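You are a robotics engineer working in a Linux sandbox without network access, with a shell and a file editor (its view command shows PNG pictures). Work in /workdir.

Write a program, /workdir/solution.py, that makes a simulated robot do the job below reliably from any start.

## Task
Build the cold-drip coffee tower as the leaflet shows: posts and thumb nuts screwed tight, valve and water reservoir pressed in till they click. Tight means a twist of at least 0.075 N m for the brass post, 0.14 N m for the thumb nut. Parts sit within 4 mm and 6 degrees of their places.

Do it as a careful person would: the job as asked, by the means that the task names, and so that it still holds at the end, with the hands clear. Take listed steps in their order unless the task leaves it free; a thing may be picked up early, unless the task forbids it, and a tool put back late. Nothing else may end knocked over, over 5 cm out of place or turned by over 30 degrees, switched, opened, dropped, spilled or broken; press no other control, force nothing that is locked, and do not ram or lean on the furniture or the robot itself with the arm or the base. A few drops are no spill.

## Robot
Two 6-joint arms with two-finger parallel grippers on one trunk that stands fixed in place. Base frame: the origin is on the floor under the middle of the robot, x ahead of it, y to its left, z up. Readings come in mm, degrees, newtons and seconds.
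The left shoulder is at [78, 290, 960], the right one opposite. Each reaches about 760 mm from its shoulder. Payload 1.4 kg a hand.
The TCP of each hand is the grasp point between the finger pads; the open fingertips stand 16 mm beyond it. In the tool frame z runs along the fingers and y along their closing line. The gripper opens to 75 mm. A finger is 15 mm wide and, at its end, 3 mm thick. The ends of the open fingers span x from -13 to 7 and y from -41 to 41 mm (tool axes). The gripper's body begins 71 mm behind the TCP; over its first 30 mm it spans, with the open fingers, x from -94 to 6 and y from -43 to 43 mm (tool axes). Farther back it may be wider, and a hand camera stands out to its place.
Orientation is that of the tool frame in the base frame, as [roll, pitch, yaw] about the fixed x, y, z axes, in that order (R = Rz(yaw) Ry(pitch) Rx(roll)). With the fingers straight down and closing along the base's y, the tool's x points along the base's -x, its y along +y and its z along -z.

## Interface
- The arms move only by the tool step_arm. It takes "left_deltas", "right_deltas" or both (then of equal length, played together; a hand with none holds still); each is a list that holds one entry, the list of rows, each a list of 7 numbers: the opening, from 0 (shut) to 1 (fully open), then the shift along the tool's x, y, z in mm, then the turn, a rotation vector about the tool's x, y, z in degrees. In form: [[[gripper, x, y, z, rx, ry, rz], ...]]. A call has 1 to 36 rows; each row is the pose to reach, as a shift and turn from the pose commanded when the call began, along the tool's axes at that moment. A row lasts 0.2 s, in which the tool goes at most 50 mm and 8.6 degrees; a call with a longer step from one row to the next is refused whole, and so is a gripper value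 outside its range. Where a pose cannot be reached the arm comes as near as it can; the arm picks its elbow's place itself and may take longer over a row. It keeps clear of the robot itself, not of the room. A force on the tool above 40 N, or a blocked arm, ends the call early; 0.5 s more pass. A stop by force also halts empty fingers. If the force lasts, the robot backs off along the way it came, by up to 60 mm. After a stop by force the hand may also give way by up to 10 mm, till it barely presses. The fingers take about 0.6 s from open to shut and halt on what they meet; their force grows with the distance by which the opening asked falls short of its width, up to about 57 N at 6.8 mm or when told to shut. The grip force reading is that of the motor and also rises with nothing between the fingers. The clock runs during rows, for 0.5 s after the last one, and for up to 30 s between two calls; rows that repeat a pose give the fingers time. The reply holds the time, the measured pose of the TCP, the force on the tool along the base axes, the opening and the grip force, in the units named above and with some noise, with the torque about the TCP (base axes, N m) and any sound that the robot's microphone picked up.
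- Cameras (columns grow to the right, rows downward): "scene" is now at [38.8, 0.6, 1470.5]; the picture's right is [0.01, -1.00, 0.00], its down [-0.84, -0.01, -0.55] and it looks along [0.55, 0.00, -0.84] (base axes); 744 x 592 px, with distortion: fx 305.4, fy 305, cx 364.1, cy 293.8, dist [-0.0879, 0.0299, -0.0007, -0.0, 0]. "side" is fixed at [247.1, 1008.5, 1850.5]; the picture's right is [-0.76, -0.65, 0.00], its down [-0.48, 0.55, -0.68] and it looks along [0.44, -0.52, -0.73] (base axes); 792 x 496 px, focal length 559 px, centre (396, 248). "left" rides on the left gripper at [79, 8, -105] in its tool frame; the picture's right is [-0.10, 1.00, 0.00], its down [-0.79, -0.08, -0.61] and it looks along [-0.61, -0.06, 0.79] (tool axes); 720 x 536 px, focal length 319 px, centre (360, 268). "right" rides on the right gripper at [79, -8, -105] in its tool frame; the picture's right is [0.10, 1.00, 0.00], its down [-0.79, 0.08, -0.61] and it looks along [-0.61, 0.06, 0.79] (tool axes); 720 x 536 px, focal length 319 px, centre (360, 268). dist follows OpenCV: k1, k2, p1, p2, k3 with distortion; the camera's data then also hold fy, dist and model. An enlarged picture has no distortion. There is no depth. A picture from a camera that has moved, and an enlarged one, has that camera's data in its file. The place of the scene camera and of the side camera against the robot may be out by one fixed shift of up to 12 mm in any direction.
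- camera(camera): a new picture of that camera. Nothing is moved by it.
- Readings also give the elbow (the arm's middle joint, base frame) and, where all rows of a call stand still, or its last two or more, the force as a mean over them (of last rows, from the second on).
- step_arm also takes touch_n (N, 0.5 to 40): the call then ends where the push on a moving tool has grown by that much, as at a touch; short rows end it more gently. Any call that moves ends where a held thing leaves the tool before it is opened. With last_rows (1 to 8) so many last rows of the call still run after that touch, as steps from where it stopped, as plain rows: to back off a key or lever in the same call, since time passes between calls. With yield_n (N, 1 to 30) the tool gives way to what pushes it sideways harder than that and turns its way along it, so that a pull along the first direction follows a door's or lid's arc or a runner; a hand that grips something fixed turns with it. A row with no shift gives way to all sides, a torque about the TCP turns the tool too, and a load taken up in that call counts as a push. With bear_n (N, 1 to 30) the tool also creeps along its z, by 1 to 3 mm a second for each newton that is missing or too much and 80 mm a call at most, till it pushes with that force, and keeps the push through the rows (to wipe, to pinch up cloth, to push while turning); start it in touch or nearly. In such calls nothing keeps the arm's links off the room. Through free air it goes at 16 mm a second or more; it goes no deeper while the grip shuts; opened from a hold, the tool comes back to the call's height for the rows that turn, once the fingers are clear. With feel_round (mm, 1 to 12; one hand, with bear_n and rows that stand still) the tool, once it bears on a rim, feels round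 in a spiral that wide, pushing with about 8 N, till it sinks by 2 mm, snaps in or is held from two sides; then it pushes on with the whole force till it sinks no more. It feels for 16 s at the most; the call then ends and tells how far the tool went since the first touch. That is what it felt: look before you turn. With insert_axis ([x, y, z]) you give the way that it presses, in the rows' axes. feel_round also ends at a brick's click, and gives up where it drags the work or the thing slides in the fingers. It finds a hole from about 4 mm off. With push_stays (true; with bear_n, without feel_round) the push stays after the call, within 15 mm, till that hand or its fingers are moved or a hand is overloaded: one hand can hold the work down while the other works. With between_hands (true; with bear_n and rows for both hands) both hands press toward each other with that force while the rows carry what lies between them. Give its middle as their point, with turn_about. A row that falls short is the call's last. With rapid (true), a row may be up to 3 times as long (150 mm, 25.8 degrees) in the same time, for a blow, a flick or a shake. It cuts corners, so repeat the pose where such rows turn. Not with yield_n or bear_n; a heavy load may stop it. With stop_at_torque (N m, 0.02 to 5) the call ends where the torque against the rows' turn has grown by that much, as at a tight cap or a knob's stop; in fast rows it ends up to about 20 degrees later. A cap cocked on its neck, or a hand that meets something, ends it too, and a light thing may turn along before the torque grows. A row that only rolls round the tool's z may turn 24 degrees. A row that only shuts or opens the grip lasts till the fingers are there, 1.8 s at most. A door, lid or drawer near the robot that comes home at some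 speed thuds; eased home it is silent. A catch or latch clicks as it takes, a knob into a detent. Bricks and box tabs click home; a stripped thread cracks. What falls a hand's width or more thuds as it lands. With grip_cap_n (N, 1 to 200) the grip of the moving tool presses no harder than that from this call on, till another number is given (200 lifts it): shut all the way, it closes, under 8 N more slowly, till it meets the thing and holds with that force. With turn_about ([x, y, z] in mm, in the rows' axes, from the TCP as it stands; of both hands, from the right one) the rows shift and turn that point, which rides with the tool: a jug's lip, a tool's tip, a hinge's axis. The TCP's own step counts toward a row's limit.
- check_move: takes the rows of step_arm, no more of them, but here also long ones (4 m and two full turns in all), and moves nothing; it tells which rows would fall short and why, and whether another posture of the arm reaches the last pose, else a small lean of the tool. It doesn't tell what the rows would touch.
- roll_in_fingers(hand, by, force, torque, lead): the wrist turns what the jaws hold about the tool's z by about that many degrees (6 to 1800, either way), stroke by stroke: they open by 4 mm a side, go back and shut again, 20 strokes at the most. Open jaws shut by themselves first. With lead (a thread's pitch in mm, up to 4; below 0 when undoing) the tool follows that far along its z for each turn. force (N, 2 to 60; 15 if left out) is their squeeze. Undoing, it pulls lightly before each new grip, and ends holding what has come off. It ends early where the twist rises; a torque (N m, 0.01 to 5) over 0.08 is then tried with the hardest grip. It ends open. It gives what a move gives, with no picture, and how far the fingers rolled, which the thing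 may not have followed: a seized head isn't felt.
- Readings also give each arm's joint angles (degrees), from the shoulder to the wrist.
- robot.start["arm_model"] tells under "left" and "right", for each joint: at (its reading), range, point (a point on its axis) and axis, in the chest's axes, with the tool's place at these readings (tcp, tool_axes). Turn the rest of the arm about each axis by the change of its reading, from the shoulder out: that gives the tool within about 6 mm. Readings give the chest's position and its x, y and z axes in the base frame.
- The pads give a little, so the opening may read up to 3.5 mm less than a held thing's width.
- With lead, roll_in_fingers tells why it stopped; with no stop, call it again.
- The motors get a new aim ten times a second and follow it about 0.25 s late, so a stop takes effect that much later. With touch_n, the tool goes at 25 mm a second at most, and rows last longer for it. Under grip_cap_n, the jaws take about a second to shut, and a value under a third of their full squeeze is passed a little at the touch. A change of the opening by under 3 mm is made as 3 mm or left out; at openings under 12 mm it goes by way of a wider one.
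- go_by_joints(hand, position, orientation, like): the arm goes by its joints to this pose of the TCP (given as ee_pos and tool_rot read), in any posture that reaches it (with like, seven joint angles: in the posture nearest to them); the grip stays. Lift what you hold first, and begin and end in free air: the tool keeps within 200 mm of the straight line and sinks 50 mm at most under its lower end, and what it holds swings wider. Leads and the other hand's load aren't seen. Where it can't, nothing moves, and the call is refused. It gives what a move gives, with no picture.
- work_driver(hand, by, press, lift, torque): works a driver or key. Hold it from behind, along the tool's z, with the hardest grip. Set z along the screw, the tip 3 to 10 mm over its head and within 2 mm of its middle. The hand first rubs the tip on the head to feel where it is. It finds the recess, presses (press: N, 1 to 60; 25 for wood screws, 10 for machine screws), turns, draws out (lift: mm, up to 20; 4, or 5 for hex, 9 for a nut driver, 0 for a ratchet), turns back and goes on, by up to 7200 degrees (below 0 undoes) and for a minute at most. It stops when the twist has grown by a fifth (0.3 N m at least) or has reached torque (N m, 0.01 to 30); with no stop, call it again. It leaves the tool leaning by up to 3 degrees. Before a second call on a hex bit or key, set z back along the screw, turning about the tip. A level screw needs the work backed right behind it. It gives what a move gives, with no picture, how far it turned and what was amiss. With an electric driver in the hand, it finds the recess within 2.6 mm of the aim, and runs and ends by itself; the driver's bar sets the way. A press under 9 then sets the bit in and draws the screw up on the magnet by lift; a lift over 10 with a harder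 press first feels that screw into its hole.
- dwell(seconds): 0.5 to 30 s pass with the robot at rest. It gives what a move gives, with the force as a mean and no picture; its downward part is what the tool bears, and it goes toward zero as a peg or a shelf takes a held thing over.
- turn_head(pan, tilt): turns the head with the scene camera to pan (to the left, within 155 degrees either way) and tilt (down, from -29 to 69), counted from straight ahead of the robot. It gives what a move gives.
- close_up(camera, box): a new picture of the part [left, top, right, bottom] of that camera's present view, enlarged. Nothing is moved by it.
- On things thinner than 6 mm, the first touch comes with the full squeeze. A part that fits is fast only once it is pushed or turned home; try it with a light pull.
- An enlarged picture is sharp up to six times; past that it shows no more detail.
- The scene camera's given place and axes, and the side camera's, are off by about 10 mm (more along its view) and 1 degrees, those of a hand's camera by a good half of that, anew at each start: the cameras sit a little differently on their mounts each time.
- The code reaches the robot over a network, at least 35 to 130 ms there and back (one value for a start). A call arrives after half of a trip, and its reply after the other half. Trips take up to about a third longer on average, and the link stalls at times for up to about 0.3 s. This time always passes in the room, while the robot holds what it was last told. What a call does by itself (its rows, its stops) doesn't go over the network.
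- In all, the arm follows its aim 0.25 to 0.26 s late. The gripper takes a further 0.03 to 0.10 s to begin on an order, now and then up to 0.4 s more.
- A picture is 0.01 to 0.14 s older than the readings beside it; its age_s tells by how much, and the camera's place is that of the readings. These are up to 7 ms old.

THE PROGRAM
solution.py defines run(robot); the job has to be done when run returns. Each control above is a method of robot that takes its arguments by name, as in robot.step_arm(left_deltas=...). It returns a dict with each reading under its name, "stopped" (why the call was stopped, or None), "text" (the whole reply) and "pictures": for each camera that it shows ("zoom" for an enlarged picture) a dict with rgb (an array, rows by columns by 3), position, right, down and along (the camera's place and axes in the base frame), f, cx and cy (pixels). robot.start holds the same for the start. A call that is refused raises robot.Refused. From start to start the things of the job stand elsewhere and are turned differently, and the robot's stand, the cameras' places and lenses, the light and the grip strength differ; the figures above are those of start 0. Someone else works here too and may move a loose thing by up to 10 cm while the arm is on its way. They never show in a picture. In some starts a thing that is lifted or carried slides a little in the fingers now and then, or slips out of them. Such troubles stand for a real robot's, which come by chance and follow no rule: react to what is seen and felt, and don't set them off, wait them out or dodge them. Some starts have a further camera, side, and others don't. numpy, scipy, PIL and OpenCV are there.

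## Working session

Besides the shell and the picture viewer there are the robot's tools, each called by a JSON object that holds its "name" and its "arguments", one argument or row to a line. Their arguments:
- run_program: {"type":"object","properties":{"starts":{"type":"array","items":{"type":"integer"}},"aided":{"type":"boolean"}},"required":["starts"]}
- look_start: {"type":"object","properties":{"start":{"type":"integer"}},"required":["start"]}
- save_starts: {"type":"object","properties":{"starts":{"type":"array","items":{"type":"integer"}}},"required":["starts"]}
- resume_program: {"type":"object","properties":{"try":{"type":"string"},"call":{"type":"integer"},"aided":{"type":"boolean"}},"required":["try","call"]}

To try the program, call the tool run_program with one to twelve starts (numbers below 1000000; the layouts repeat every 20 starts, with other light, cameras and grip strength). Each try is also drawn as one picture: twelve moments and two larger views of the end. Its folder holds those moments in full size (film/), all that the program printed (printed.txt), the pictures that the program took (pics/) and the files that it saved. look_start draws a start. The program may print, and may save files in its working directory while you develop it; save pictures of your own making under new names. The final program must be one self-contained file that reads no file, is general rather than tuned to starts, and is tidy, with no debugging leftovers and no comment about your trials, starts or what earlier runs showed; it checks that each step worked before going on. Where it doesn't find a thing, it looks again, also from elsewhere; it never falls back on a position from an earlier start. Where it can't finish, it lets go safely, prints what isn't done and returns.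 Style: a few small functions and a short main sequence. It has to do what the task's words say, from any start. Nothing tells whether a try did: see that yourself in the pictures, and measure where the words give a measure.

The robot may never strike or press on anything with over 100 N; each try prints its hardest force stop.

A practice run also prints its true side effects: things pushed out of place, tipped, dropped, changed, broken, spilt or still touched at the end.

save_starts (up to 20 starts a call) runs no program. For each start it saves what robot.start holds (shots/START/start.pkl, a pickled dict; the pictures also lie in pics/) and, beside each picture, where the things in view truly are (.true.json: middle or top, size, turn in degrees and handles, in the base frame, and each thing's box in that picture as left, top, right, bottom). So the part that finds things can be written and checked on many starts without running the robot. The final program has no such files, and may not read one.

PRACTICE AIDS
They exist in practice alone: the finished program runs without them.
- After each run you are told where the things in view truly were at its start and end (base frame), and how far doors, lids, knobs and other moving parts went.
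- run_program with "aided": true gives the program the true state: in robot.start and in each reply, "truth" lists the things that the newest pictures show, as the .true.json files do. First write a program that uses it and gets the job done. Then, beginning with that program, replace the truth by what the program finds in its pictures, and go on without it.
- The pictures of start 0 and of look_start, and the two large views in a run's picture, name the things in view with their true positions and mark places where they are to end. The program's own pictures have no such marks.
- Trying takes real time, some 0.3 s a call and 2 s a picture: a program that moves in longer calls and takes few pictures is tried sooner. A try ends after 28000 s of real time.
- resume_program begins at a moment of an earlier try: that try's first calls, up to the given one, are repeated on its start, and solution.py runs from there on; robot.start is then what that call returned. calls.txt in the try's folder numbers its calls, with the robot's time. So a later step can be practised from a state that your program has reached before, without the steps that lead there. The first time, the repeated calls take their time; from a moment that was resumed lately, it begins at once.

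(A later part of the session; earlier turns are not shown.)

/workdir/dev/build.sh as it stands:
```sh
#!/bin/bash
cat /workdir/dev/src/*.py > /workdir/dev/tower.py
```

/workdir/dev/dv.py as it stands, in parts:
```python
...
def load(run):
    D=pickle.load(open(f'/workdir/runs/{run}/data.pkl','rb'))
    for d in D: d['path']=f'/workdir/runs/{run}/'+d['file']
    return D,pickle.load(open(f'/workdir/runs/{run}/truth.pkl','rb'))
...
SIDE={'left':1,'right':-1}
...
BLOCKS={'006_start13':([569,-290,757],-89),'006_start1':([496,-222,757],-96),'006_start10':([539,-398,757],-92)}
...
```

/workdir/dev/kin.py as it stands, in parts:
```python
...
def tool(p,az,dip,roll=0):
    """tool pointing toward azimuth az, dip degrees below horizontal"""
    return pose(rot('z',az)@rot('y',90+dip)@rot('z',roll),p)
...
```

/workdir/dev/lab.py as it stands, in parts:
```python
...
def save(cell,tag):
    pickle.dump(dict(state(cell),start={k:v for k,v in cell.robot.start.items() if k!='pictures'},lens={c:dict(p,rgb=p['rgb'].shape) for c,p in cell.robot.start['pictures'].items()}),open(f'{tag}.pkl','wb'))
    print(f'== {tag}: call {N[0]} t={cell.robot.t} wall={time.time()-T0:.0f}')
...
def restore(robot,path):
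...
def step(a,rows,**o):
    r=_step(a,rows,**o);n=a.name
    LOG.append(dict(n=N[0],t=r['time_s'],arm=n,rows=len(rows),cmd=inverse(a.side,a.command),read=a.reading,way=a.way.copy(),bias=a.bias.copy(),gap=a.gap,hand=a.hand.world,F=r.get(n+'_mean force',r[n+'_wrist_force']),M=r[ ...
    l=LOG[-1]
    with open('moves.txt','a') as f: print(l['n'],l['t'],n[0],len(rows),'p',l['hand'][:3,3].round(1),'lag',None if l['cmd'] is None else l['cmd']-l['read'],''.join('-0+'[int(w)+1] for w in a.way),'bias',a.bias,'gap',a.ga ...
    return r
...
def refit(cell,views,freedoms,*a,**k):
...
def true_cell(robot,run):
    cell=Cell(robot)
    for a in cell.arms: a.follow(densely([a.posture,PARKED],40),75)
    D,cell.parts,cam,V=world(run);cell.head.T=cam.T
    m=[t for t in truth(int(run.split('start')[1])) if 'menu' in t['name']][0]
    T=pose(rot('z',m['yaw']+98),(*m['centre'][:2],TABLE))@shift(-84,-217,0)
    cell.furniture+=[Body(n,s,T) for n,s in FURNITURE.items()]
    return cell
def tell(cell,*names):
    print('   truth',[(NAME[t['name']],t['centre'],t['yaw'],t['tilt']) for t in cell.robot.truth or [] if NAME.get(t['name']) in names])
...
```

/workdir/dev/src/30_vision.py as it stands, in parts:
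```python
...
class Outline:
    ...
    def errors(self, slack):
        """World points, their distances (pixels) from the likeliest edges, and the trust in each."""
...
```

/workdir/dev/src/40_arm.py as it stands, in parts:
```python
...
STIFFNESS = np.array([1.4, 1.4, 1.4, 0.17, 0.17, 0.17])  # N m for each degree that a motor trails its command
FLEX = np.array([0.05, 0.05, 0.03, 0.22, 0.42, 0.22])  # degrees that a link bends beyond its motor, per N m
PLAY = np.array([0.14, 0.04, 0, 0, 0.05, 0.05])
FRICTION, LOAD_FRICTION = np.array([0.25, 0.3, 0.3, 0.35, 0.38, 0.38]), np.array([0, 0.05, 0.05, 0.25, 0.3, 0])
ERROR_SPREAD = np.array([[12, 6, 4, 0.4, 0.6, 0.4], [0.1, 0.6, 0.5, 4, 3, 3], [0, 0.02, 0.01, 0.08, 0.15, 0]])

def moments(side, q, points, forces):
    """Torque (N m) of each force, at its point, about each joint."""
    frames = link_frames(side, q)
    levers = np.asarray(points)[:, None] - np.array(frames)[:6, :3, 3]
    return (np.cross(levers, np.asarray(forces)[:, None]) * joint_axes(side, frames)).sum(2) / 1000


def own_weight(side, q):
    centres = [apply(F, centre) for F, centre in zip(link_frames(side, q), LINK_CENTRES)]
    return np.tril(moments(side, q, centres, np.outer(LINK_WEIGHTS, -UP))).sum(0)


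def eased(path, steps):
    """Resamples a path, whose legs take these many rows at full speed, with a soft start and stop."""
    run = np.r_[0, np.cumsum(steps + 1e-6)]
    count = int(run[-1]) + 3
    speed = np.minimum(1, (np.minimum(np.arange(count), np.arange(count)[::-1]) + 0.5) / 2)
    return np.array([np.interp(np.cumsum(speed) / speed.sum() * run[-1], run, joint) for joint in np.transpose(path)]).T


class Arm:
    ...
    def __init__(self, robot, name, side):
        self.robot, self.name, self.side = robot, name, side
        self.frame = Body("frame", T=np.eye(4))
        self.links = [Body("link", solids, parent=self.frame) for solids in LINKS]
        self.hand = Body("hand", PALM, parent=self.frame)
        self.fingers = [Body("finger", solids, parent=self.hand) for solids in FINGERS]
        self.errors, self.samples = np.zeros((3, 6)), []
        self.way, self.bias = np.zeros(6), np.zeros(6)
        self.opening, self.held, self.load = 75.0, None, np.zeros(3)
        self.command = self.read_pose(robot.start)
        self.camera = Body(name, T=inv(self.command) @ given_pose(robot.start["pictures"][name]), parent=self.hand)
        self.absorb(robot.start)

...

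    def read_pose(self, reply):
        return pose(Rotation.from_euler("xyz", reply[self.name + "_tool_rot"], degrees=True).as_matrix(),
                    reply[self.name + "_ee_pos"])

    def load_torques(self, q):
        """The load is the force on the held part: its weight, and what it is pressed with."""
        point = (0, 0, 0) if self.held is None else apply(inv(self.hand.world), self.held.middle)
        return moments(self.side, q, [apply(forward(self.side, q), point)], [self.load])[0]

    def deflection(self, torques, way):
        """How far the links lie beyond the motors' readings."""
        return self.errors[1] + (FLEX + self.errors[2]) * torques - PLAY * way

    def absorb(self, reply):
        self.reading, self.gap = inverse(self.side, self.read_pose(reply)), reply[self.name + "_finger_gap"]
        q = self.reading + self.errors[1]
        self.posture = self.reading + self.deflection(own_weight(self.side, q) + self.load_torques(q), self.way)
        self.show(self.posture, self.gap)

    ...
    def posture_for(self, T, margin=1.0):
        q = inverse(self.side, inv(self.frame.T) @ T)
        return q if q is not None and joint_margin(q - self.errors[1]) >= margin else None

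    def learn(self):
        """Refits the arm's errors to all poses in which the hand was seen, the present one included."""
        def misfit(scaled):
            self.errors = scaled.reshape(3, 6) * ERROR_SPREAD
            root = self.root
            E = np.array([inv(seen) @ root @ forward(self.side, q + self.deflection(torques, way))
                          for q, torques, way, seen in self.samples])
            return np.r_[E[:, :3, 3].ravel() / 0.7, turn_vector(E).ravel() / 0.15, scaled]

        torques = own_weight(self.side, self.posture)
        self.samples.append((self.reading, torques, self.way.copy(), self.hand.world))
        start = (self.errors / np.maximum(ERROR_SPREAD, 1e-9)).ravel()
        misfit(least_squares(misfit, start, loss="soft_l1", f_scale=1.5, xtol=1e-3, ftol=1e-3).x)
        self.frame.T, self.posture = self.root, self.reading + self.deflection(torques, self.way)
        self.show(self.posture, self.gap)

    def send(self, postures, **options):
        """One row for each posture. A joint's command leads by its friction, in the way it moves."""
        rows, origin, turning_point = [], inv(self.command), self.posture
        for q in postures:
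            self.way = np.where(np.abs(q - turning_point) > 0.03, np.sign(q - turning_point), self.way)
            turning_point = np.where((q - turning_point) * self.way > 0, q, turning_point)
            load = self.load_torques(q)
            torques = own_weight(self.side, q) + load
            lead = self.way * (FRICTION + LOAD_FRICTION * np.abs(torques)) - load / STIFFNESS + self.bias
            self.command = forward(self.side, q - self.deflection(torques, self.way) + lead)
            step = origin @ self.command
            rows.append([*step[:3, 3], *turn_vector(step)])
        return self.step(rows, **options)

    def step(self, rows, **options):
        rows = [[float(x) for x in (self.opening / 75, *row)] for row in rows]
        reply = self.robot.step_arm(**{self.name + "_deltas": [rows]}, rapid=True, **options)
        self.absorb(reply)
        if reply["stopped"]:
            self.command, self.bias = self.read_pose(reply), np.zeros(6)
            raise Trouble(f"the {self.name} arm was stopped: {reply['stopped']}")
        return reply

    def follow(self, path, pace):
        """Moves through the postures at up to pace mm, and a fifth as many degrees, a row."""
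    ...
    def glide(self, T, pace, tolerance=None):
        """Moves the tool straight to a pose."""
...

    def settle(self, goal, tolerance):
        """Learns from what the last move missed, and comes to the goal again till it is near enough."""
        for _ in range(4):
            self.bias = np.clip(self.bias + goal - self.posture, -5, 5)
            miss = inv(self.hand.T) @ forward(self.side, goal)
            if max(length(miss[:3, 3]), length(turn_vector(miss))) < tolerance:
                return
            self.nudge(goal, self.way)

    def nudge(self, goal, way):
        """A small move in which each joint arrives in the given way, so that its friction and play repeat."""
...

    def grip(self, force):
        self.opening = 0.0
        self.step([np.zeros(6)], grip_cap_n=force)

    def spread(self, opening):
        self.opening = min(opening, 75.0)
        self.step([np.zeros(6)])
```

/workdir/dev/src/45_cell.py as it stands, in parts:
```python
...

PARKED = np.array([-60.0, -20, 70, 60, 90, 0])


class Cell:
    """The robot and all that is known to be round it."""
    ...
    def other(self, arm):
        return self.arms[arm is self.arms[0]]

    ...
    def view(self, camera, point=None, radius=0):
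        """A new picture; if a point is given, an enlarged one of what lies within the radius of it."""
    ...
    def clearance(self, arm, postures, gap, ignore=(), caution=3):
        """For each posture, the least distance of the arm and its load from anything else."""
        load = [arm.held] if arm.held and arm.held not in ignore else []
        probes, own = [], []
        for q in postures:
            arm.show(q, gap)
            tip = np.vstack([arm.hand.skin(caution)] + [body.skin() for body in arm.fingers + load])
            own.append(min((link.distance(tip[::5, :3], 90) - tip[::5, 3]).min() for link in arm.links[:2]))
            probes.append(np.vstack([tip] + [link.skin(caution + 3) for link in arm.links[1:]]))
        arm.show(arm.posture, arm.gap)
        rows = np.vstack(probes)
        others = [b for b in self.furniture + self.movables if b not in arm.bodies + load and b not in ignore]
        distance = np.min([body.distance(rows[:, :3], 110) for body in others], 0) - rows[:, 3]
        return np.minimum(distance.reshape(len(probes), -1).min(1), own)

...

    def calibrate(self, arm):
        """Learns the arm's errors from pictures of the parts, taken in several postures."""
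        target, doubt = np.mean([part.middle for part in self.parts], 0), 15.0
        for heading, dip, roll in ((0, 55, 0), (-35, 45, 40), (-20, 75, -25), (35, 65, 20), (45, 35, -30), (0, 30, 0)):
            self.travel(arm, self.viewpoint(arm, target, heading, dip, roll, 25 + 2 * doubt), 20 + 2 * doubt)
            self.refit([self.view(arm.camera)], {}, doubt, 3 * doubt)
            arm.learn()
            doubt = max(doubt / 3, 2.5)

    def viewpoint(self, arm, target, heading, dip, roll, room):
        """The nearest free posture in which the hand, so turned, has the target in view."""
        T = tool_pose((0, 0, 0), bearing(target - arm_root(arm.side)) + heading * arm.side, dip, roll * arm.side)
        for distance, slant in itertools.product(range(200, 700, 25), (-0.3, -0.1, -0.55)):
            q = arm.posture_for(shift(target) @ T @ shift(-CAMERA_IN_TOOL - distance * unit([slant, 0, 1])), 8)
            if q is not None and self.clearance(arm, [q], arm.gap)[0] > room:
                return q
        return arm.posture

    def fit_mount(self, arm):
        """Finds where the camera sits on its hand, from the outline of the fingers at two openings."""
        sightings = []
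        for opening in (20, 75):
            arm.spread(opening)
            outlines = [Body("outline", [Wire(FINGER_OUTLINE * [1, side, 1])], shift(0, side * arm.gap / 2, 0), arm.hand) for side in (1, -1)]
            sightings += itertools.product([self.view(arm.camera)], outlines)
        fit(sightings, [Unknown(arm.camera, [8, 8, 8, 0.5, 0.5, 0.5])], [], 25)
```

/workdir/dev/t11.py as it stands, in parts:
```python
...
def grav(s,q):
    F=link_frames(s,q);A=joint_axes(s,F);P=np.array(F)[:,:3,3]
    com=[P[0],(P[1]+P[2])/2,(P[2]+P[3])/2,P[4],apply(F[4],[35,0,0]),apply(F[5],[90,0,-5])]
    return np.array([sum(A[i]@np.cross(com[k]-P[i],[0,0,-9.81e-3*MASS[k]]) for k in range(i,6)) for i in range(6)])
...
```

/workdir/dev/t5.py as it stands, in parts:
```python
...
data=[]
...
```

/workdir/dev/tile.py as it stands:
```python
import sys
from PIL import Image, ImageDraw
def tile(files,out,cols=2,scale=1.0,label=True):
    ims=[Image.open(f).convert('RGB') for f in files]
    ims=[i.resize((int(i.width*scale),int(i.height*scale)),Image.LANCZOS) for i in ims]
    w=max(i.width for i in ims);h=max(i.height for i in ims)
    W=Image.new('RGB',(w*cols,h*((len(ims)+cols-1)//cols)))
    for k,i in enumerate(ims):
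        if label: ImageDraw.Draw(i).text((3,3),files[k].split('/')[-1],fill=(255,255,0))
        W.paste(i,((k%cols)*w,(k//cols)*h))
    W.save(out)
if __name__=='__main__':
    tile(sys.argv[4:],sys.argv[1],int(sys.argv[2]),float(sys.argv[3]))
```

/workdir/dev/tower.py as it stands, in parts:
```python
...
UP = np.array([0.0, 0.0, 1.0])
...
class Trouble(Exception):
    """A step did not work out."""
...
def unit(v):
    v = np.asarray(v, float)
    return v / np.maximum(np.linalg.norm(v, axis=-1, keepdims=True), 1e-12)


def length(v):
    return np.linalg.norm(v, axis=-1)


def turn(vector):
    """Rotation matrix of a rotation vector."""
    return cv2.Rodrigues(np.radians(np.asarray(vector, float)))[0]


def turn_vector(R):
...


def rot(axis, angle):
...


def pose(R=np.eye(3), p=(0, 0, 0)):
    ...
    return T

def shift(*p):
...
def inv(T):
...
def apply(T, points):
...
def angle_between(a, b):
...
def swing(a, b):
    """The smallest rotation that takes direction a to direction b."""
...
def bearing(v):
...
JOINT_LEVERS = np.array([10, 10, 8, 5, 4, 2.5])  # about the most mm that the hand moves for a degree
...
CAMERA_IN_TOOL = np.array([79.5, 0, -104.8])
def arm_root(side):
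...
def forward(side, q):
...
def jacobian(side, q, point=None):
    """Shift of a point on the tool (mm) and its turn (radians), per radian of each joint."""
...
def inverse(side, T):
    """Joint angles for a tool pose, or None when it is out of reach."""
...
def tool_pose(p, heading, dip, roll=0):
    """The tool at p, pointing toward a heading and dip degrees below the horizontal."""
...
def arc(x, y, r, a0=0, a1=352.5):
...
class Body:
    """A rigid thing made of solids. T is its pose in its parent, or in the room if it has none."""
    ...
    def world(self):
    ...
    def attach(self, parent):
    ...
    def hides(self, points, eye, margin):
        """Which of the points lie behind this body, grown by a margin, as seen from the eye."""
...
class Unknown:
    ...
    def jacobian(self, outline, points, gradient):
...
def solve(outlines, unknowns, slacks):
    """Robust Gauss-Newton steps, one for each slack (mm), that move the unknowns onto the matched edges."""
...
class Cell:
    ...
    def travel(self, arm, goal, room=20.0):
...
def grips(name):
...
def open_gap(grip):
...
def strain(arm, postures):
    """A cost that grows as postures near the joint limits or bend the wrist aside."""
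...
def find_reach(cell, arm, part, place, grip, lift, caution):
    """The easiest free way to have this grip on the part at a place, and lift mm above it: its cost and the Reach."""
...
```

```bash
cd /workdir/dev && python - <<'EOF'
s=open('src/40_arm.py').read()
s=s.replace('''        self.reading, self.gap = inverse(self.side, self.read_pose(reply)), reply[self.name + "_finger_gap"]
''','''        self.reading, self.gap = self.read_joints(reply), reply[self.name + "_finger_gap"]
''')
s=s.replace('''    def load_torques(''','''    def read_joints(self, reply):
        """The joint angles, with their rounding refined by the tool's position."""
        q = np.delete(reply[self.name + "_joint angles"], 2)
        J = np.radians(jacobian(self.side, q)[:3])
        return q + J.T @ np.linalg.solve(J @ J.T + 20 * np.eye(3), reply[self.name + "_ee_pos"] - forward(self.side, q)[:3, 3])

    def load_torques(''')
s=s.replace("rapid=True, **options)","**{'rapid': True, **options})")
open('src/40_arm.py','w').write(s)
s=open('lab.py').read()
s=s.replace("read=a.reading,","read=a.reading,j=np.delete(r[n+'_joint angles'],2),pos=r[n+'_ee_pos'],")
s+='''def raw(a,Q,**k):
    o=inv(a.command);rows=[]
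    for q in Q:
        a.command=forward(a.side,q);s=o@a.command;rows.append([*s[:3,3],*turn_vector(s)])
    return a.step(rows,**k)
'''
open('lab.py','w').write(s)
EOF
./build.sh; python - <<'EOF'
from dv import *
for run in BLOCKS:
  D,_=load(run)
  for h,s in SIDE.items():
    E=np.array([d['read'][h+'_ee_pos']-forward(s,np.delete(d['read'][h+'_joint angles'],2))[:3,3] for d in D if d['cam']==h and d['tag']=='cal']);print(E.mean(0),E.std(0))
EOF
cat > exp1.py <<'EOF'
from lab import *
@guarded
def run(robot):
    cell=restore(robot,'/workdir/runs/007_start13/cal.pkl')
    a=cell.arms[1]
    q=a.posture_for(tool_pose((560,-130,900),20,40));cell.travel(a,q)
    c=inverse(a.side,a.command)
    for rapid in (True,False):
        for k in range(8):
            raw(a,list(np.linspace(c,c-3,3)[1:])+list(np.linspace(c-3,c,5))+[c],rapid=rapid)
        for k in range(8):
            raw(a,[c+(.002 if k<4 else .04)*(-1)**k],rapid=rapid)
    # press on the table
    a.spread(0)
    T=tool_pose((490,-140,775),20,50);cell.travel(a,a.posture_for(shift(0,0,50)@T));a.glide(T,10)
    q=a.posture_for(shift(0,0,-21)@T);a.follow([q],4);c=inverse(a.side,a.command)
    t=moments(a.side,q,[forward(a.side,q)[:3,3]],[-UP])[0]
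    for F in (0,2,4,7,10,14,18,22,18,10,4,0): c2=c+F*t/STIFFNESS;raw(a,[c2]*4,rapid=False)
    a.glide(T,10)
EOF
```

```text
[-0.02  0.   -0.09] [0.25 0.26 0.31]
[-0.04 -0.06  0.02] [0.22 0.27 0.28]
[-0.04  0.01 -0.02] [0.28 0.19 0.24]
[-0.03 -0.05 -0.01] [0.19 0.22 0.23]
[ 0.07  0.09 -0.07] [0.23 0.23 0.33]
[0.04 0.08 0.06] [0.17 0.22 0.22]
```

{"name": "resume_program", "arguments": {
  "try": "007_start13",
  "call": 36
}}

```text
start 13: the program ran to its end; ended at 133 s after 47 calls; force stops 0; side effects: none; picture: runs/010_start13/film.png
truly, at the start (base frame, mm): drip tower base middle [662.0, -70.0, 755.0], turned -94.0 degrees; wide-holed shelf middle [549.0, -66.0, 746.0], turned -94.0 degrees; narrow-holed shelf middle [436.0, -28.0, 746.0], turned 83.0 degrees; coffee flask middle [494.0, 214.0, 777.0], turned 16.0 degrees; amber brewing chamber middle [542.0, 93.0, 773.0], turned -98.0 degrees; steel filter middle [441.0, -201.0, 759.0], turned 112.0 degrees; drip spreader middle [450.0, 109.0, 749.0], turned 80.0 degrees; reservoir cover middle [589.0, 177.0, 754.0], turned -71.0 degrees; brass post middle [604.0, -310.0, 876.0], turned -89.0 degrees; thumb nut middle [529.0, -301.0, 776.0], turned -89.0 degrees; brass post middle [605.0, -375.0, 876.0], turned -89.0 degrees; thumb nut middle [530.0, -366.0, 776.0], turned -89.0 degrees; drip valve middle [366.0, -211.0, 756.0], turned -77.0 degrees; water reservoir middle [593.0, -220.0, 792.0], turned -89.0 degrees; menu stand middle [468.0, 520.0, 1006.0], turned -102.0 degrees; parts block middle [569.0, -290.0, 757.0], turned -89.0 degrees
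truly, at the end (base frame, mm): drip tower base middle [662.0, -70.0, 755.0], turned -94.0 degrees; wide-holed shelf middle [549.0, -66.0, 746.0], turned -94.0 degrees; narrow-holed shelf middle [436.0, -28.0, 746.0], turned 83.0 degrees; coffee flask middle [494.0, 214.0, 777.0], turned 16.0 degrees; amber brewing chamber middle [542.0, 93.0, 773.0], turned -98.0 degrees; steel filter middle [441.0, -201.0, 759.0], turned 112.0 degrees; drip spreader middle [450.0, 109.0, 749.0], turned 80.0 degrees; reservoir cover middle [589.0, 177.0, 754.0], turned -71.0 degrees; brass post middle [604.0, -310.0, 876.0], turned -89.0 degrees; thumb nut middle [529.0, -301.0, 776.0], turned -89.0 degrees; brass post middle [605.0, -375.0, 876.0], turned -89.0 degrees; thumb nut middle [530.0, -366.0, 776.0], turned -89.0 degrees; drip valve middle [366.0, -211.0, 756.0], turned -77.0 degrees; water reservoir middle [593.0, -220.0, 792.0], turned -89.0 degrees; parts block middle [569.0, -290.0, 757.0], turned -89.0 degrees; leaflet middle [838.0, 59.0, 873.0], turned -92.0 degrees
^^^
  File "/workdir/dev/exp1.py", line 18, in run
    for F in (0,2,4,7,10,14,18,22,18,10,4,0): c2=c+F*t/STIFFNESS;raw(a,[c2]*4,rapid=False)
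                                                                 ~~~^^^^^^^^^^^^^^^^^^^^^^
  File "/workdir/dev/lab.py", line 78, in raw
    return a.step(rows,**k)
           ~~~~~~^^^^^^^^^^
  File "/workdir/dev/lab.py", line 41, in step
    r=_step(a,rows,**o);n=a.name
  File "/workdir/dev/tower.py", line 753, in step
    reply = self.robot.step_arm(**{self.name + "_deltas": [rows]}, **{'rapid': True, **options})
  File "/workdir/dev/lab.py", line 9, in f
    r=getattr(s.r,k)(**a);N[0]+=1;s.last=r
           ~~~~~~~~~~~~^^
Refused: row 1 steps farther than a row can; nothing moved
```

```bash
cd /workdir/dev && python - <<'EOF'
from dv import *
L=pickle.load(open('../runs/010_start13/log.pkl','rb'))
c0=L[1]['cmd'];p0=np.array(L[1]['pos'])
for i,l in enumerate(L[1:33]): print(i,*((l['j']-c0.round(1))*10).round().astype(int),'p',*(l['pos']-p0).round(1))
for l in L[33:]:
    J=jacobian(-1,l['read']);t=J[:3].T@l['F']/1000+J[3:].T@l['M']
    print(*l['hand'][:3,3].round(1),'lag',l['cmd']-l['read'],'tau',-t,l['F'])
EOF
```

```text
0 -3 -7 -3 -7 -2 -3 p 0.0 0.0 0.0
1 -3 -9 0 -7 -5 -1 p -0.9 0.0 0.5
2 -4 -8 -3 -6 -5 -2 p 0.1 -0.4 1.3
3 -4 -8 0 -10 -4 -2 p 0.2 -0.9 -0.1
4 -5 -8 -6 0 -6 -2 p 0.0 -0.7 1.2
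5 -4 -9 -1 -9 -4 -1 p 0.0 -0.4 0.8
6 -3 -8 -5 -5 -2 -1 p 0.7 -0.2 2.2
7 -4 -7 -4 -5 -3 -1 p 0.4 -0.5 0.6
8 -4 -7 -2 -5 -3 -1 p -0.8 -0.6 -1.1
9 -4 -7 -2 -5 -3 -1 p -0.8 -0.6 -1.1
10 -4 -7 -2 -5 -3 -1 p -0.9 -0.6 -1.1
11 -3 -7 -2 -5 -3 -1 p -0.9 -0.5 -1.1
12 -3 -6 -2 -2 -3 -1 p -2.1 -1.0 -2.8
13 -4 -6 -2 2 -3 -1 p -3.2 -1.4 -3.7
14 -3 -6 -2 2 -3 -1 p -3.4 -1.3 -3.9
15 -3 -6 -2 2 -3 -1 p -3.4 -1.3 -3.8
16 -3 -7 -5 -2 -3 -2 p -0.5 0.2 -0.1
17 -4 -7 -6 0 -4 -3 p 0.2 -0.3 0.9
18 -4 -8 -3 -8 -4 -1 p 0.7 -0.2 0.9
19 -3 -8 -2 -8 -2 -3 p 0.4 0.0 0.6
20 -4 -7 -4 -3 -5 -3 p -0.3 -0.1 0.1
21 -3 -7 -4 -2 -2 -3 p -0.4 -0.4 -0.1
22 -3 -9 -3 -5 -3 -3 p -0.1 -0.3 1.5
23 -3 -8 -2 -8 -3 -1 p 0.3 0.2 1.0
24 -3 -8 -2 -1 -4 -1 p -1.7 -0.4 -0.7
25 -3 -7 -2 -1 -4 -1 p -1.9 -0.6 -1.8
26 -3 -7 -2 -1 -4 -1 p -1.9 -0.6 -1.8
27 -3 -7 -2 -1 -4 -1 p -1.9 -0.6 -1.8
28 -3 -5 -2 -1 -3 -1 p -2.1 -0.5 -3.2
29 -3 -5 -2 1 -4 -1 p -2.7 -1.0 -3.7
30 -3 -5 -2 1 -3 -1 p -2.8 -0.7 -3.9
31 -3 -5 -2 1 -4 -1 p -2.8 -0.7 -3.8
560.2 -130.1 897.3 lag [ 0.19  0.49  0.2  -0.03  0.16  0.09] tau [-0.05  0.19  0.22  0.08  0.06 -0.01] [0.33, 0.16, 0.42]
490.3 -140.2 823.8 lag [ 0.26 -0.99  0.71 -0.69  0.25  0.09] tau [-0.46  0.03  0.31  0.18  0.16 -0.03] [0.7, 1.3, -0.2]
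488.9 -139.3 774.7 lag [ 0.19  0.76  0.57 -0.95 -0.22 -0.46] tau [ 0.03  0.15  0.1   0.05 -0.01 -0.03] [0.0, 0.0, 0.3]
488.9 -140.8 756.5 lag [-0.24  1.37  0.26 -1.11  0.36 -0.17] tau [-0.38  1.24  0.01 -0.09  0.14 -0.01] [-2.8, -0.2, 4.1]
488.9 -140.8 756.5 lag [-0.24  1.37  0.26 -1.11  0.36 -0.17] tau [-0.08  1.28  0.14 -0.03  0.04 -0.01] [-2.19, -0.62, 4.08]
488.4 -140.9 756.1 lag [-0.24  1.98  0.57  0.3   0.35 -0.17] tau [-0.38  1.9   0.59  0.19  0.14 -0.04] [-2.27, 0.04, 5.31]
488.1 -141.2 755.5 lag [-0.22  2.54  0.73  2.07  0.34 -0.17] tau [-0.01  3.53  1.15  0.39  0.   -0.02] [-3.52, -1.23, 9.85]
487.5 -141.5 754.9 lag [-0.25  3.45  1.28  4.05  0.24 -0.17] tau [-0.21  5.05  2.08  0.79  0.09 -0.05] [-3.66, -0.82, 13.37]
487.1 -141.7 754.2 lag [-0.21  4.29  1.88  6.05  0.32 -0.17] tau [-0.22  5.84  2.78  1.13  0.1  -0.05] [-3.0, -0.57, 14.83]
485.3 -142.2 752.9 lag [-0.23  5.51  2.44  8.73  0.32 -0.17] tau [-0.24  7.45  3.45  1.41  0.11 -0.04] [-4.13, -0.95, 19.04]
484.5 -142.7 751.9 lag [-0.21  6.66  3.12 11.52  0.3  -0.07] tau [-0.24  9.14  4.64  1.96  0.07 -0.02] [-3.63, -0.75, 22.69]
480.4 -144.2 747.2 lag [-0.22  7.5   3.65 13.98  0.29 -0.07] tau [-0.28  9.89  5.25  2.24  0.16 -0.03] [-2.97, -0.53, 24.26]
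484.5 -142.7 751.8 lag [-0.24  6.64  3.2  11.41  0.21 -0.17] tau [ 0.03  9.02  4.17  1.71 -0.02  0.01] [-4.73, -1.81, 23.07]
```

```bash
cd /workdir/dev && export OMP_NUM_THREADS=1 OPENBLAS_NUM_THREADS=1
cat > t15.py <<'EOF'
from t5 import *
def go2(d,model,n):
    s,O,Q,G,M,lag=d;P6=lambda v:pose(turn(v[3:]),v[:3])
    def res(x,raw=False):
        r=[];Mi=inv(M@P6(x[6:12]*[8,8,8,.6,.6,.6]));R=shift(arm_root(s))@P6(x[12:18]*[15,15,15,1,1,1])@shift(-arm_root(s))
        for o,q,g,l in zip(O,Q,G,lag):
            E=inv(R@forward(s,q+3*x[:6]+model(g,np.sign(l),x[18:])))@o['C']@Mi;r.append(np.r_[E[:3,3],np.degrees(cv2.Rodrigues(E[:3,:3])[0].ravel())*4])
        return np.array(r)/[1,1,1,4,4,4] if raw else np.r_[np.ravel(r)/.5,x]
    x=least_squares(res,np.zeros(18+n),method='lm',xtol=1e-3,ftol=1e-3).x
    G=np.array([grav(s,q+3*x[:6]) for q in Q]);x=least_squares(res,x,method='lm',xtol=1e-3,ftol=1e-3).x;e=res(x,True)
    return '%.2f/%.3f'%(e[:,:3].std(),e[:,3:].std())+(str(x[18:].round(2)) if n else '')
k=0
for run in BLOCKS:
    D,_=load(run)
    for h in SIDE:
        data[k][2][:]=[np.delete(D[o['i']]['read'][h+'_joint angles'],2) for o in data[k][1]];k+=1
print([go2(d,lambda g,w,x:np.array([0,.05,.03,.22,.42,0])*g-np.array([.14,.04,0,0,.05,.05])*w,0) for d in data])
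F=np.array([.04,.04,.04,.2,.2,.2])
for drag in (.01,.03,.06):
  for t0 in (.01,.04):
    print(drag,t0,[go2(d,lambda g,w,x:F*g+.14*np.tanh((g-w*np.array([.5,.5,.5,drag,drag,drag]))/t0),0) for d in data])
dr=np.array([.5,.5,.5,.03,.03,.03])
for d in data: print(go2(d,lambda g,w,x:np.repeat(x[:2],3)*(g-w*dr)+x[[2,2,2,3,3,4]]*np.tanh((g-w*dr)/.03),5))
EOF
python t15.py
```

```text
['0.52/0.081', '0.42/0.083', '0.39/0.085', '0.48/0.068', '0.37/0.074', '0.36/0.068']
0.01 0.01 ['0.57/0.088', '0.45/0.095', '0.42/0.086', '0.52/0.074', '0.43/0.089', '0.40/0.080']
0.01 0.04 ['0.56/0.086', '0.43/0.079', '0.41/0.069', '0.52/0.067', '0.42/0.078', '0.38/0.076']
0.03 0.01 ['0.57/0.088', '0.44/0.108', '0.41/0.093', '0.53/0.080', '0.43/0.091', '0.39/0.080']
0.03 0.04 ['0.56/0.081', '0.43/0.089', '0.41/0.075', '0.52/0.067', '0.42/0.080', '0.38/0.070']
0.06 0.01 ['0.57/0.088', '0.43/0.109', '0.41/0.094', '0.53/0.081', '0.43/0.091', '0.39/0.078']
0.06 0.04 ['0.57/0.084', '0.43/0.103', '0.41/0.086', '0.53/0.075', '0.43/0.087', '0.39/0.074']
0.54/0.077[0.06 0.28 0.11 0.11 0.08]
0.42/0.079[0.05 0.25 0.1  0.1  0.01]
0.42/0.068[0.03 0.19 0.11 0.11 0.04]
0.48/0.063[0.04 0.22 0.14 0.04 0.09]
0.36/0.077[0.03 0.27 0.15 0.09 0.07]
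0.38/0.067[0.03 0.23 0.12 0.1  0.08]
```

```bash
cd /workdir/dev && export OMP_NUM_THREADS=1 OPENBLAS_NUM_THREADS=1 && python - <<'EOF'
s=open('src/40_arm.py').read()
a=s.index('FLEX = ');b=s.index('FRICTION, LOAD')
s=s[:a]+'''FLEX = np.array([0.04, 0.04, 0.04, 0.23, 0.23, 0.23])  # degrees that a link bends beyond its motor, per N m
PLAY, DRAG = 0.12, np.array([0.5, 0.5, 0.5, 0.02, 0.02, 0.02])  # a link's play, and the torque that makes it trail
'''+s[b:]
s=s.replace("np.array([0.25, 0.3, 0.3, 0.35, 0.38, 0.38]), np.array([0, 0.05, 0.05, 0.25, 0.3, 0])","np.array([0.25, 0.25, 0.2, 0.3, 0.3, 0.3]), np.array([0, 0.05, 0.05, 0.2, 0.2, 0])")
s=s.replace("[0, 0.02, 0.01, 0.08, 0.15, 0]","[0, 0.015, 0.01, 0.05, 0.08, 0]")
s=s.replace('''        return self.errors[1] + (FLEX + self.errors[2]) * torques - PLAY * way
''','''        torques = torques - DRAG * way
        return self.errors[1] + (FLEX + self.errors[2]) * torques + PLAY * np.tanh(torques / 0.05)
''')
s=s.replace('''        q = self.reading + self.errors[1]
        self.posture = self.reading + self.deflection(own_weight(self.side, q) + self.load_torques(q), self.way)
''','''        weight = own_weight(self.side, self.reading + self.errors[1])
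        give = self.reading - self.command + self.way * friction(weight)
        self.torques = weight + STIFFNESS * (give - np.clip(give, -0.3, 0.3))
        self.posture = self.reading + self.deflection(self.torques, self.way)
''')
s=s.replace('''def eased(''','''def friction(torques):
    """Degrees by which each joint trails its command while it moves."""
    return FRICTION + LOAD_FRICTION * np.abs(torques)


def eased(''')
s=s.replace('''        self.command = self.read_pose(robot.start)
        self.camera = Body(name, T=inv(self.command) @ given''','''        self.command = self.read_joints(robot.start)
        self.camera = Body(name, T=inv(forward(side, self.command)) @ given''')
a=s.index('    def read_pose');b=s.index('    def read_joints');s=s[:a]+s[b:]
s=s.replace('''        torques = own_weight(self.side, self.posture)
        self.samples.append((self.reading, torques, self''','''        self.samples.append((self.reading, self.torques, self''')
s=s.replace("self.root, self.reading + self.deflection(torques, self.way)","self.root, self.reading + self.deflection(self.torques, self.way)")
s=s.replace("[], inv(self.command), self.posture","[], inv(forward(self.side, self.command)), self.posture")
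s=s.replace('''            lead = self.way * (FRICTION + LOAD_FRICTION * np.abs(torques)) - load / STIFFNESS + self.bias
            self.command = forward(self.side, q - self.deflection(torques, self.way) + lead)
            step = origin @ self.command
''','''            lead = self.way * friction(torques) - load / STIFFNESS + self.bias
            self.command = q - self.deflection(torques, self.way) + lead
            step = origin @ forward(self.side, self.command)
''')
s=s.replace("self.command, self.bias = self.read_pose(reply), np.zeros(6)","self.command, self.bias = self.reading, np.zeros(6)")
a=s.index('    def settle');b=s.index('    def grip')
s=s[:a]+'''    def settle(self, goal, tolerance):
        """Learns from what the last move missed, and moves on toward the goal till it is near enough."""
        for _ in range(4):
            self.bias = np.clip(self.bias + 0.4 * (goal - self.posture), -4, 4)
            miss = inv(self.hand.T) @ forward(self.side, goal)
            if max(length(miss[:3, 3]), length(turn_vector(miss))) < tolerance:
                return
            self.send([(self.posture + goal) / 2, goal, goal])

'''+s[b:]
s=s.replace("np.abs(q - turning_point) > 0.03","np.abs(q - turning_point) * JOINT_LEVERS > 1.2")
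open('src/40_arm.py','w').write(s)

s=open('src/45_cell.py').read()
a=s.index('    def calibrate');b=s.index('    def fit_mount')
s=s[:a]+'''    def calibrate(self, arm):
        """Learns the arm's errors from pictures of the parts, taken in several postures."""
        ahead, doubt = unit((np.mean([part.middle for part in self.parts], 0) - arm_root(arm.side)) * [1, 1, 0]), 15.0
        for distance, heading, dip, roll in CALIBRATION_POSES:
            T = tool_pose(arm_root(arm.side) + distance * ahead, bearing(ahead) + heading * arm.side, dip, roll * arm.side)
            postures = (arm.posture_for(shift(0, 0, z) @ T, 8) for z in range(-50, 200, 25))
            q = next((q for q in postures if q is not None and self.clearance(arm, [q], 75)[0] > 25 + 2 * doubt), None)
            if q is not None:
                self.travel(arm, q, 20 + 2 * doubt)
                if agreement(self.refit([self.view(arm.camera)], {}, doubt, 3 * doubt)) > 0.45:
                    arm.learn()
                    doubt = max(doubt / 3, 2.5)
                arm.frame.T = arm.root
        if len(arm.samples) < 3:
            raise Trouble(f"the {arm.name} hand's camera does not recognise the parts")

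'''+s[b:]
s=s.replace('''PARKED = np.array([-60.0, -20, 70, 60, 90, 0])
''','''PARKED = np.array([-60.0, -20, 70, 60, 90, 0])
CALIBRATION_POSES = [(340, 0, 65, 0), (340, -30, 50, 35), (290, -10, 80, -25), (350, 35, 60, 25), (400, 40, 40, -30),
                     (470, 0, 40, 0)]  # distance from the shoulder, heading, dip and roll
''')
s=s.replace("body.distance(rows[:, :3], 110)","body.distance(rows[:, :3], 120)").replace("tip[::5, :3], 90)","tip[::5, :3], 100)")
open('src/45_cell.py','w').write(s)
s=open('src/30_vision.py').read()
s+='''def agreement(matches):
    """The share of all expected edge points that were found; low if there were few."""
    return sum(m.points * m.share for m in matches.values()) / max(sum(m.points for m in matches.values()), 250)


'''
open('src/30_vision.py','w').write(s)
s=open('lab.py').read()
s=s.replace("cmd=inverse(a.side,a.command)","cmd=a.command").replace("o=inv(a.command);","o=inv(forward(a.side,a.command));").replace("a.command=forward(a.side,q);s=o@a.command","a.command=q;s=o@forward(a.side,q)")
s=s.replace("'LOOK',","'LOOK %.2f'%agreement(m),")
open('lab.py','w').write(s)
EOF
cat > src/70_steps.py <<'EOF'
# ---------------------------------------------------------------- handling the parts

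STANDING, HELD = [3, 3, 0.3, 0.3, 0.3, 3], [2, 1, 2, 2, 3, 2]
WEIGHTS = {"post": 2.0}


def watch(cell, arm, point):
    """Brings the other hand to where its camera sees the point from another side."""
    helper, seen_along = cell.other(arm), bearing(point - arm.camera.world[:3, 3])
    choices = []
    for heading, dip, distance in itertools.product(range(-110, 111, 10), (30, 42, 55, 70), (220, 280, 350, 430)):
        T = tool_pose(point, heading, dip) @ shift(-CAMERA_IN_TOOL - distance * unit([-0.3, 0, 1]))
        q = helper.posture_for(T, 6)
        if q is not None:
            choices.append((distance / 100 + 5 * abs(np.cos(np.radians(heading - seen_along))) + strain(helper, [q]) / 4, T, q))
    near = point + arc(0, 0, 12)[::6] @ np.eye(3)[:2]
    for _, T, q in sorted(choices, key=lambda choice: choice[0]):
        hidden = any(body.hides(near, apply(T, CAMERA_IN_TOOL), 2).any() for body in arm.bodies)
        if not hidden and cell.clearance(helper, [q], helper.gap)[0] > 40:
            return cell.travel(helper, q)


def pick(cell, part, reach, lift):
    arm, local = reach.arm, inv(part.world) @ reach.tool
    arm.opening = min(reach.grip.width + 30, 75)
    cell.travel(arm, arm.posture_for(shift(reach.away) @ reach.tool))
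    cell.refit([cell.view(arm.camera)], {part: [1, 1, 0.3, 0.3, 0.3, 1]})
    arm.opening = open_gap(reach.grip)
    arm.glide(part.world @ local, 15, 1.5)
    arm.grip(40)
    arm.held = part
    part.attach(arm.hand)
    arm.load = -UP * WEIGHTS.get(part.name, 0.3)
    arm.glide(shift(0, 0, lift) @ arm.hand.world, 10)


EOF
./build.sh
cat > exp1.py <<'EOF'
from lab import *
def direct(cell,part,goal,lift,arms=None):
    best=(np.inf,)
    for a in arms or cell.arms:
        for g in sorted(grips(part.name),key=lambda g:g.cost):
            if g.cost+4>best[0]: break
            c2,r2=find_reach(cell,a,part,goal,g,lift,8)
            if r2 is None: continue
            c1,r1=find_reach(cell,a,part,part.world,g,35,8)
            if c1+c2+g.cost<best[0]: best=(c1+c2+g.cost,r1,r2)
    return best
def desc(r): return f'{r.arm.name} w{r.grip.width} at{r.grip.tool[:3,3].round()} head {bearing(r.tool[:3,2]):.0f} dip {angle_between(r.tool[:3,2],UP)-90:.0f}'
def look3(cell,a,point,free):
    return cell.refit([cell.view(a.camera),cell.view(cell.other(a).camera,point,80),cell.view(cell.head,point,100)],free)
@guarded
def run(robot):
    cell=true_cell(robot,'006_start13')
    for a in cell.arms:
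        cell.fit_mount(a);cell.calibrate(a);print(a.errors[:2].ravel(),len(a.samples))
        if a.side>0: cell.travel(a,PARKED)
    save(cell,'cal')
    base=cell.parts[0];post=[p for p in cell.parts if p.name=='post'][0]
    goal=base.world@shift(-75,0,20)
    c,r1,r2=direct(cell,post,goal,25);print(c,desc(r1),desc(r2))
    pick(cell,post,r1,35);a=r1.arm
    cell.travel(a,a.posture_for(shift(0,0,25)@r2.tool))
    watch(cell,a,goal[:3,3]+15*UP)
    look3(cell,a,goal[:3,3]+30*UP,{post:HELD,base:STANDING});tell(cell,'post','base');print(post.middle,base.middle)
    save(cell,'hover')
EOF
```

```text
(no output)
```

{"name": "run_program", "arguments": {
  "starts": [13],
  "aided": true
}}

```text
start 13: the program ran to its end; ended at 71 s after 45 calls; force stops 0; side effects: dt post0 is still touched; picture: runs/011_start13/film.png
truly, at the start (base frame, mm): drip tower base middle [662.0, -70.0, 755.0], turned -94.0 degrees; wide-holed shelf middle [549.0, -66.0, 746.0], turned -94.0 degrees; narrow-holed shelf middle [436.0, -28.0, 746.0], turned 83.0 degrees; coffee flask middle [494.0, 214.0, 777.0], turned 16.0 degrees; amber brewing chamber middle [542.0, 93.0, 773.0], turned -98.0 degrees; steel filter middle [441.0, -201.0, 759.0], turned 112.0 degrees; drip spreader middle [450.0, 109.0, 749.0], turned 80.0 degrees; reservoir cover middle [589.0, 177.0, 754.0], turned -71.0 degrees; brass post middle [604.0, -310.0, 876.0], turned -89.0 degrees; thumb nut middle [529.0, -301.0, 776.0], turned -89.0 degrees; brass post middle [605.0, -375.0, 876.0], turned -89.0 degrees; thumb nut middle [530.0, -366.0, 776.0], turned -89.0 degrees; drip valve middle [366.0, -211.0, 756.0], turned -77.0 degrees; water reservoir middle [593.0, -220.0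, 792.0], turned -89.0 degrees; menu stand middle [468.0, 520.0, 1006.0], turned -102.0 degrees; parts block middle [569.0, -290.0, 757.0], turned -89.0 degrees
truly, at the end (base frame, mm): drip tower base middle [662.0, -70.0, 755.0], turned -94.0 degrees; wide-holed shelf middle [549.0, -66.0, 746.0], turned -94.0 degrees; narrow-holed shelf middle [436.0, -28.0, 746.0], turned 83.0 degrees; coffee flask middle [494.0, 214.0, 777.0], turned 16.0 degrees; amber brewing chamber middle [542.0, 93.0, 773.0], turned -98.0 degrees; steel filter middle [441.0, -201.0, 759.0], turned 112.0 degrees; drip spreader middle [450.0, 109.0, 749.0], turned 80.0 degrees; reservoir cover middle [589.0, 177.0, 754.0], turned -71.0 degrees; brass post middle [669.0, 8.0, 907.0], turned -64.0 degrees; thumb nut middle [529.0, -301.0, 776.0], turned -89.0 degrees; brass post middle [605.0, -375.0, 876.0], turned -89.0 degrees; thumb nut middle [530.0, -366.0, 776.0], turned -89.0 degrees; drip valve middle [366.0, -211.0, 756.0], turned -77.0 degrees; water reservoir middle [593.0, -220.0, 792.0], turned -89.0 degrees; leaflet middle [838.0, 59.0, 873.0], turned -92.0 degrees; parts block middle [569.0, -290.0, 757.0], turned -89.0 degrees
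[22.22  1.71 -3.62 -0.07 -0.63  0.67 -0.03 -0.21  0.26  4.76 -2.59 -2.79] 6
[-0.11  1.43  0.6  -0.05 -0.2  -0.04 -0.   -0.62  0.16 -0.7  -0.01 -1.49] 6
== cal: call 35 t=55.5 wall=54
4.29841921650509 right w15.8 at[-2.  0. 71.] head 1 dip 30 right w15.8 at[-2.  0. 71.] head 26 dip 30
   truth [('base', [662.0, -70.0, 755.0], -94.0, 0), ('post', [669.0, 8.0, 907.0], -64.0, 1), ('post', [605.0, -375.0, 876.0], -89.0, 0)]
[669.94   8.16 906.96] [661.97 -69.61 750.71]
== hover: call 45 t=70.8 wall=73
```

```bash
cd /workdir && cat > dev/mv.sh <<'EOF'
#!/bin/bash
# mv.sh [from] [to] [run]: compact moves log of the newest run
R=${3:-$(ls -d /workdir/runs/* | tail -1)}
awk -v a=${1:-0} -v b=${2:-99999} '$1>=a && $1<=b' $R/moves.txt | sed -E 's/ bias \[[^]]*\]//; s/  +/ /g; s/\[ /[/g; s/ \]/]/g; s/, / /g; s/([ [-])0\.([0-9])/\1.\2/g'
EOF
chmod +x dev/mv.sh; dev/mv.sh 36; python dev/tile.py pics/a.png 4 0.66 runs/011_start13/v0037*.jpg runs/011_start13/v0045*.jpg
```

```text
36 58.8 r 7 p [569.7 -311.3 871.8] lag [-.28 .67 .42 -.88 -.35 -.17] -++--- gap 45.9 .0 F [-.9 -.3 .6] [-.01 .05 -.02]
37 LOOK .75 ['right'] right [.52 -.37 .15] .15 | post 202,0.82 [.34 .5 -.02] [.03 .02 0.]
38 61.2 r 7 p [603.3 -310.1 834.9] lag [.16 .74 -.66 -.33 .22 .1] ++--+- gap 30.0 .1 F [-1.5 .4 .5] [-.01 .03 .03]
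39 62.4 r 1 p [604.1 -310.2 835.5] lag [.19 .7 -.5 -.35 .31 .11] ++--+- gap 15.2 35.7 F [-1.71 -.06 .61] [.0 .01 -.02]
40 64.4 r 7 p [608.1 -309.7 876.9] lag [.11 -1.35 -.75 -.93 .06 -.18] +--++- gap 15.2 36.7 F [.5 -.8 -1.7] [.02 -.08 -.02]
41 67.3 r 11 p [669.1 7. 866.5] lag [.16 .49 -.97 -.46 .16 .21] ++-+++ gap 15.2 37.0 F [-3.6 -2.4 .9] [-.01 -.02 .01]
42 70.8 l 13 p [570.6 117.2 952.8] lag [-.07 1.05 -.73 .01 -.59 -.45] ++---- gap 75.1 .1 F [-2.6 2.3 -.5] [-.02 .0 .02]
45 LOOK .78 ['right' 'left' 'scene'] left [-.45 1.22 .54] .11 right [.58 1.24 -.12] .14 | post 167,0.90 [1.02 .08 -1.1] [.11 .66 -.19] | base 896,0.70 [.28 .13 -.01] [.02 .1 -.06]
```

View /workdir/pics/a.png

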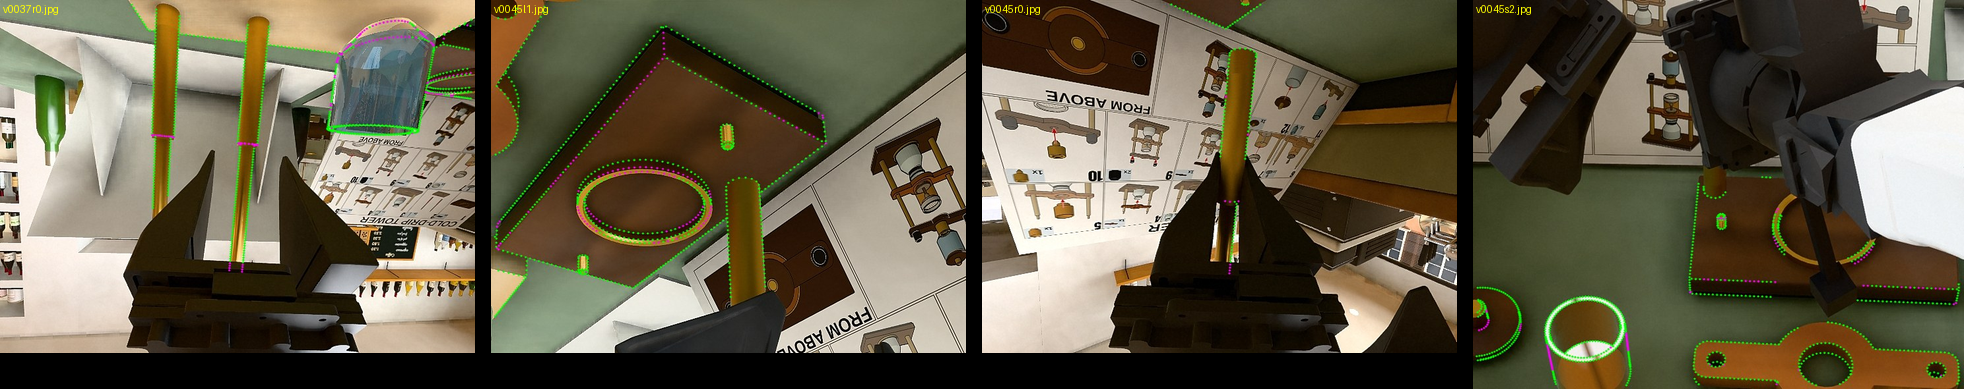

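```bash
cd /workdir/dev && python - <<'EOF'
s=open('exp1.py').read()
a=s.index('def direct');b=s.index('@guarded')
open('lab.py','a').write(s[a:b]+'''def upright(part,goal):
    return pose(swing(part.world[:3,2],UP)@part.world[:3,:3],goal[:3,3])
def where(part,goal): return f'off {part.world[:3,3]-goal[:3,3]} tilt {angle_between(part.world[:3,2],UP):.1f}'
''')
EOF
cat > exp1.py <<'EOF'
from lab import *
@guarded
def run(robot):
    cell=restore(robot,'/workdir/runs/011_start13/hover.pkl')
    a=cell.arms[1];post=a.held;base=cell.parts[0];a.load=-UP*1.0
    G=lambda:base.world@shift(-75,0,20)
    U=upright(post,G());h0=bearing((U@inv(post.T))[:3,2]);grip=inv(post.T)
    tool=lambda z,h:pose(rot('z',h-h0)@U[:3,:3],G()[:3,3]+z*UP)@grip
    print([(h,None if (q:=a.posture_for(tool(5,h))) is None else round(cell.clearance(a,[q],26,[post])[0])) for h in range(-60,100,15)])
    a.follow([a.posture_for(tool(28,h)) for h in np.linspace(h0,55,6)],20)
    a.glide(tool(18,55),5,1.0);print(where(post,G()))
    look3(cell,a,G()[:3,3]+30*UP,{post:HELD,base:STANDING});print(where(post,G()))
    save(cell,'hover')
    for z in (13,9,4,0):
        a.glide(tool(z,55),3);print(z,where(post,G()))
    look3(cell,a,G()[:3,3]+30*UP,{post:HELD,base:STANDING});print(where(post,G()));tell(cell,'post','base')
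    save(cell,'down')
EOF
```

```text
(no output)
```

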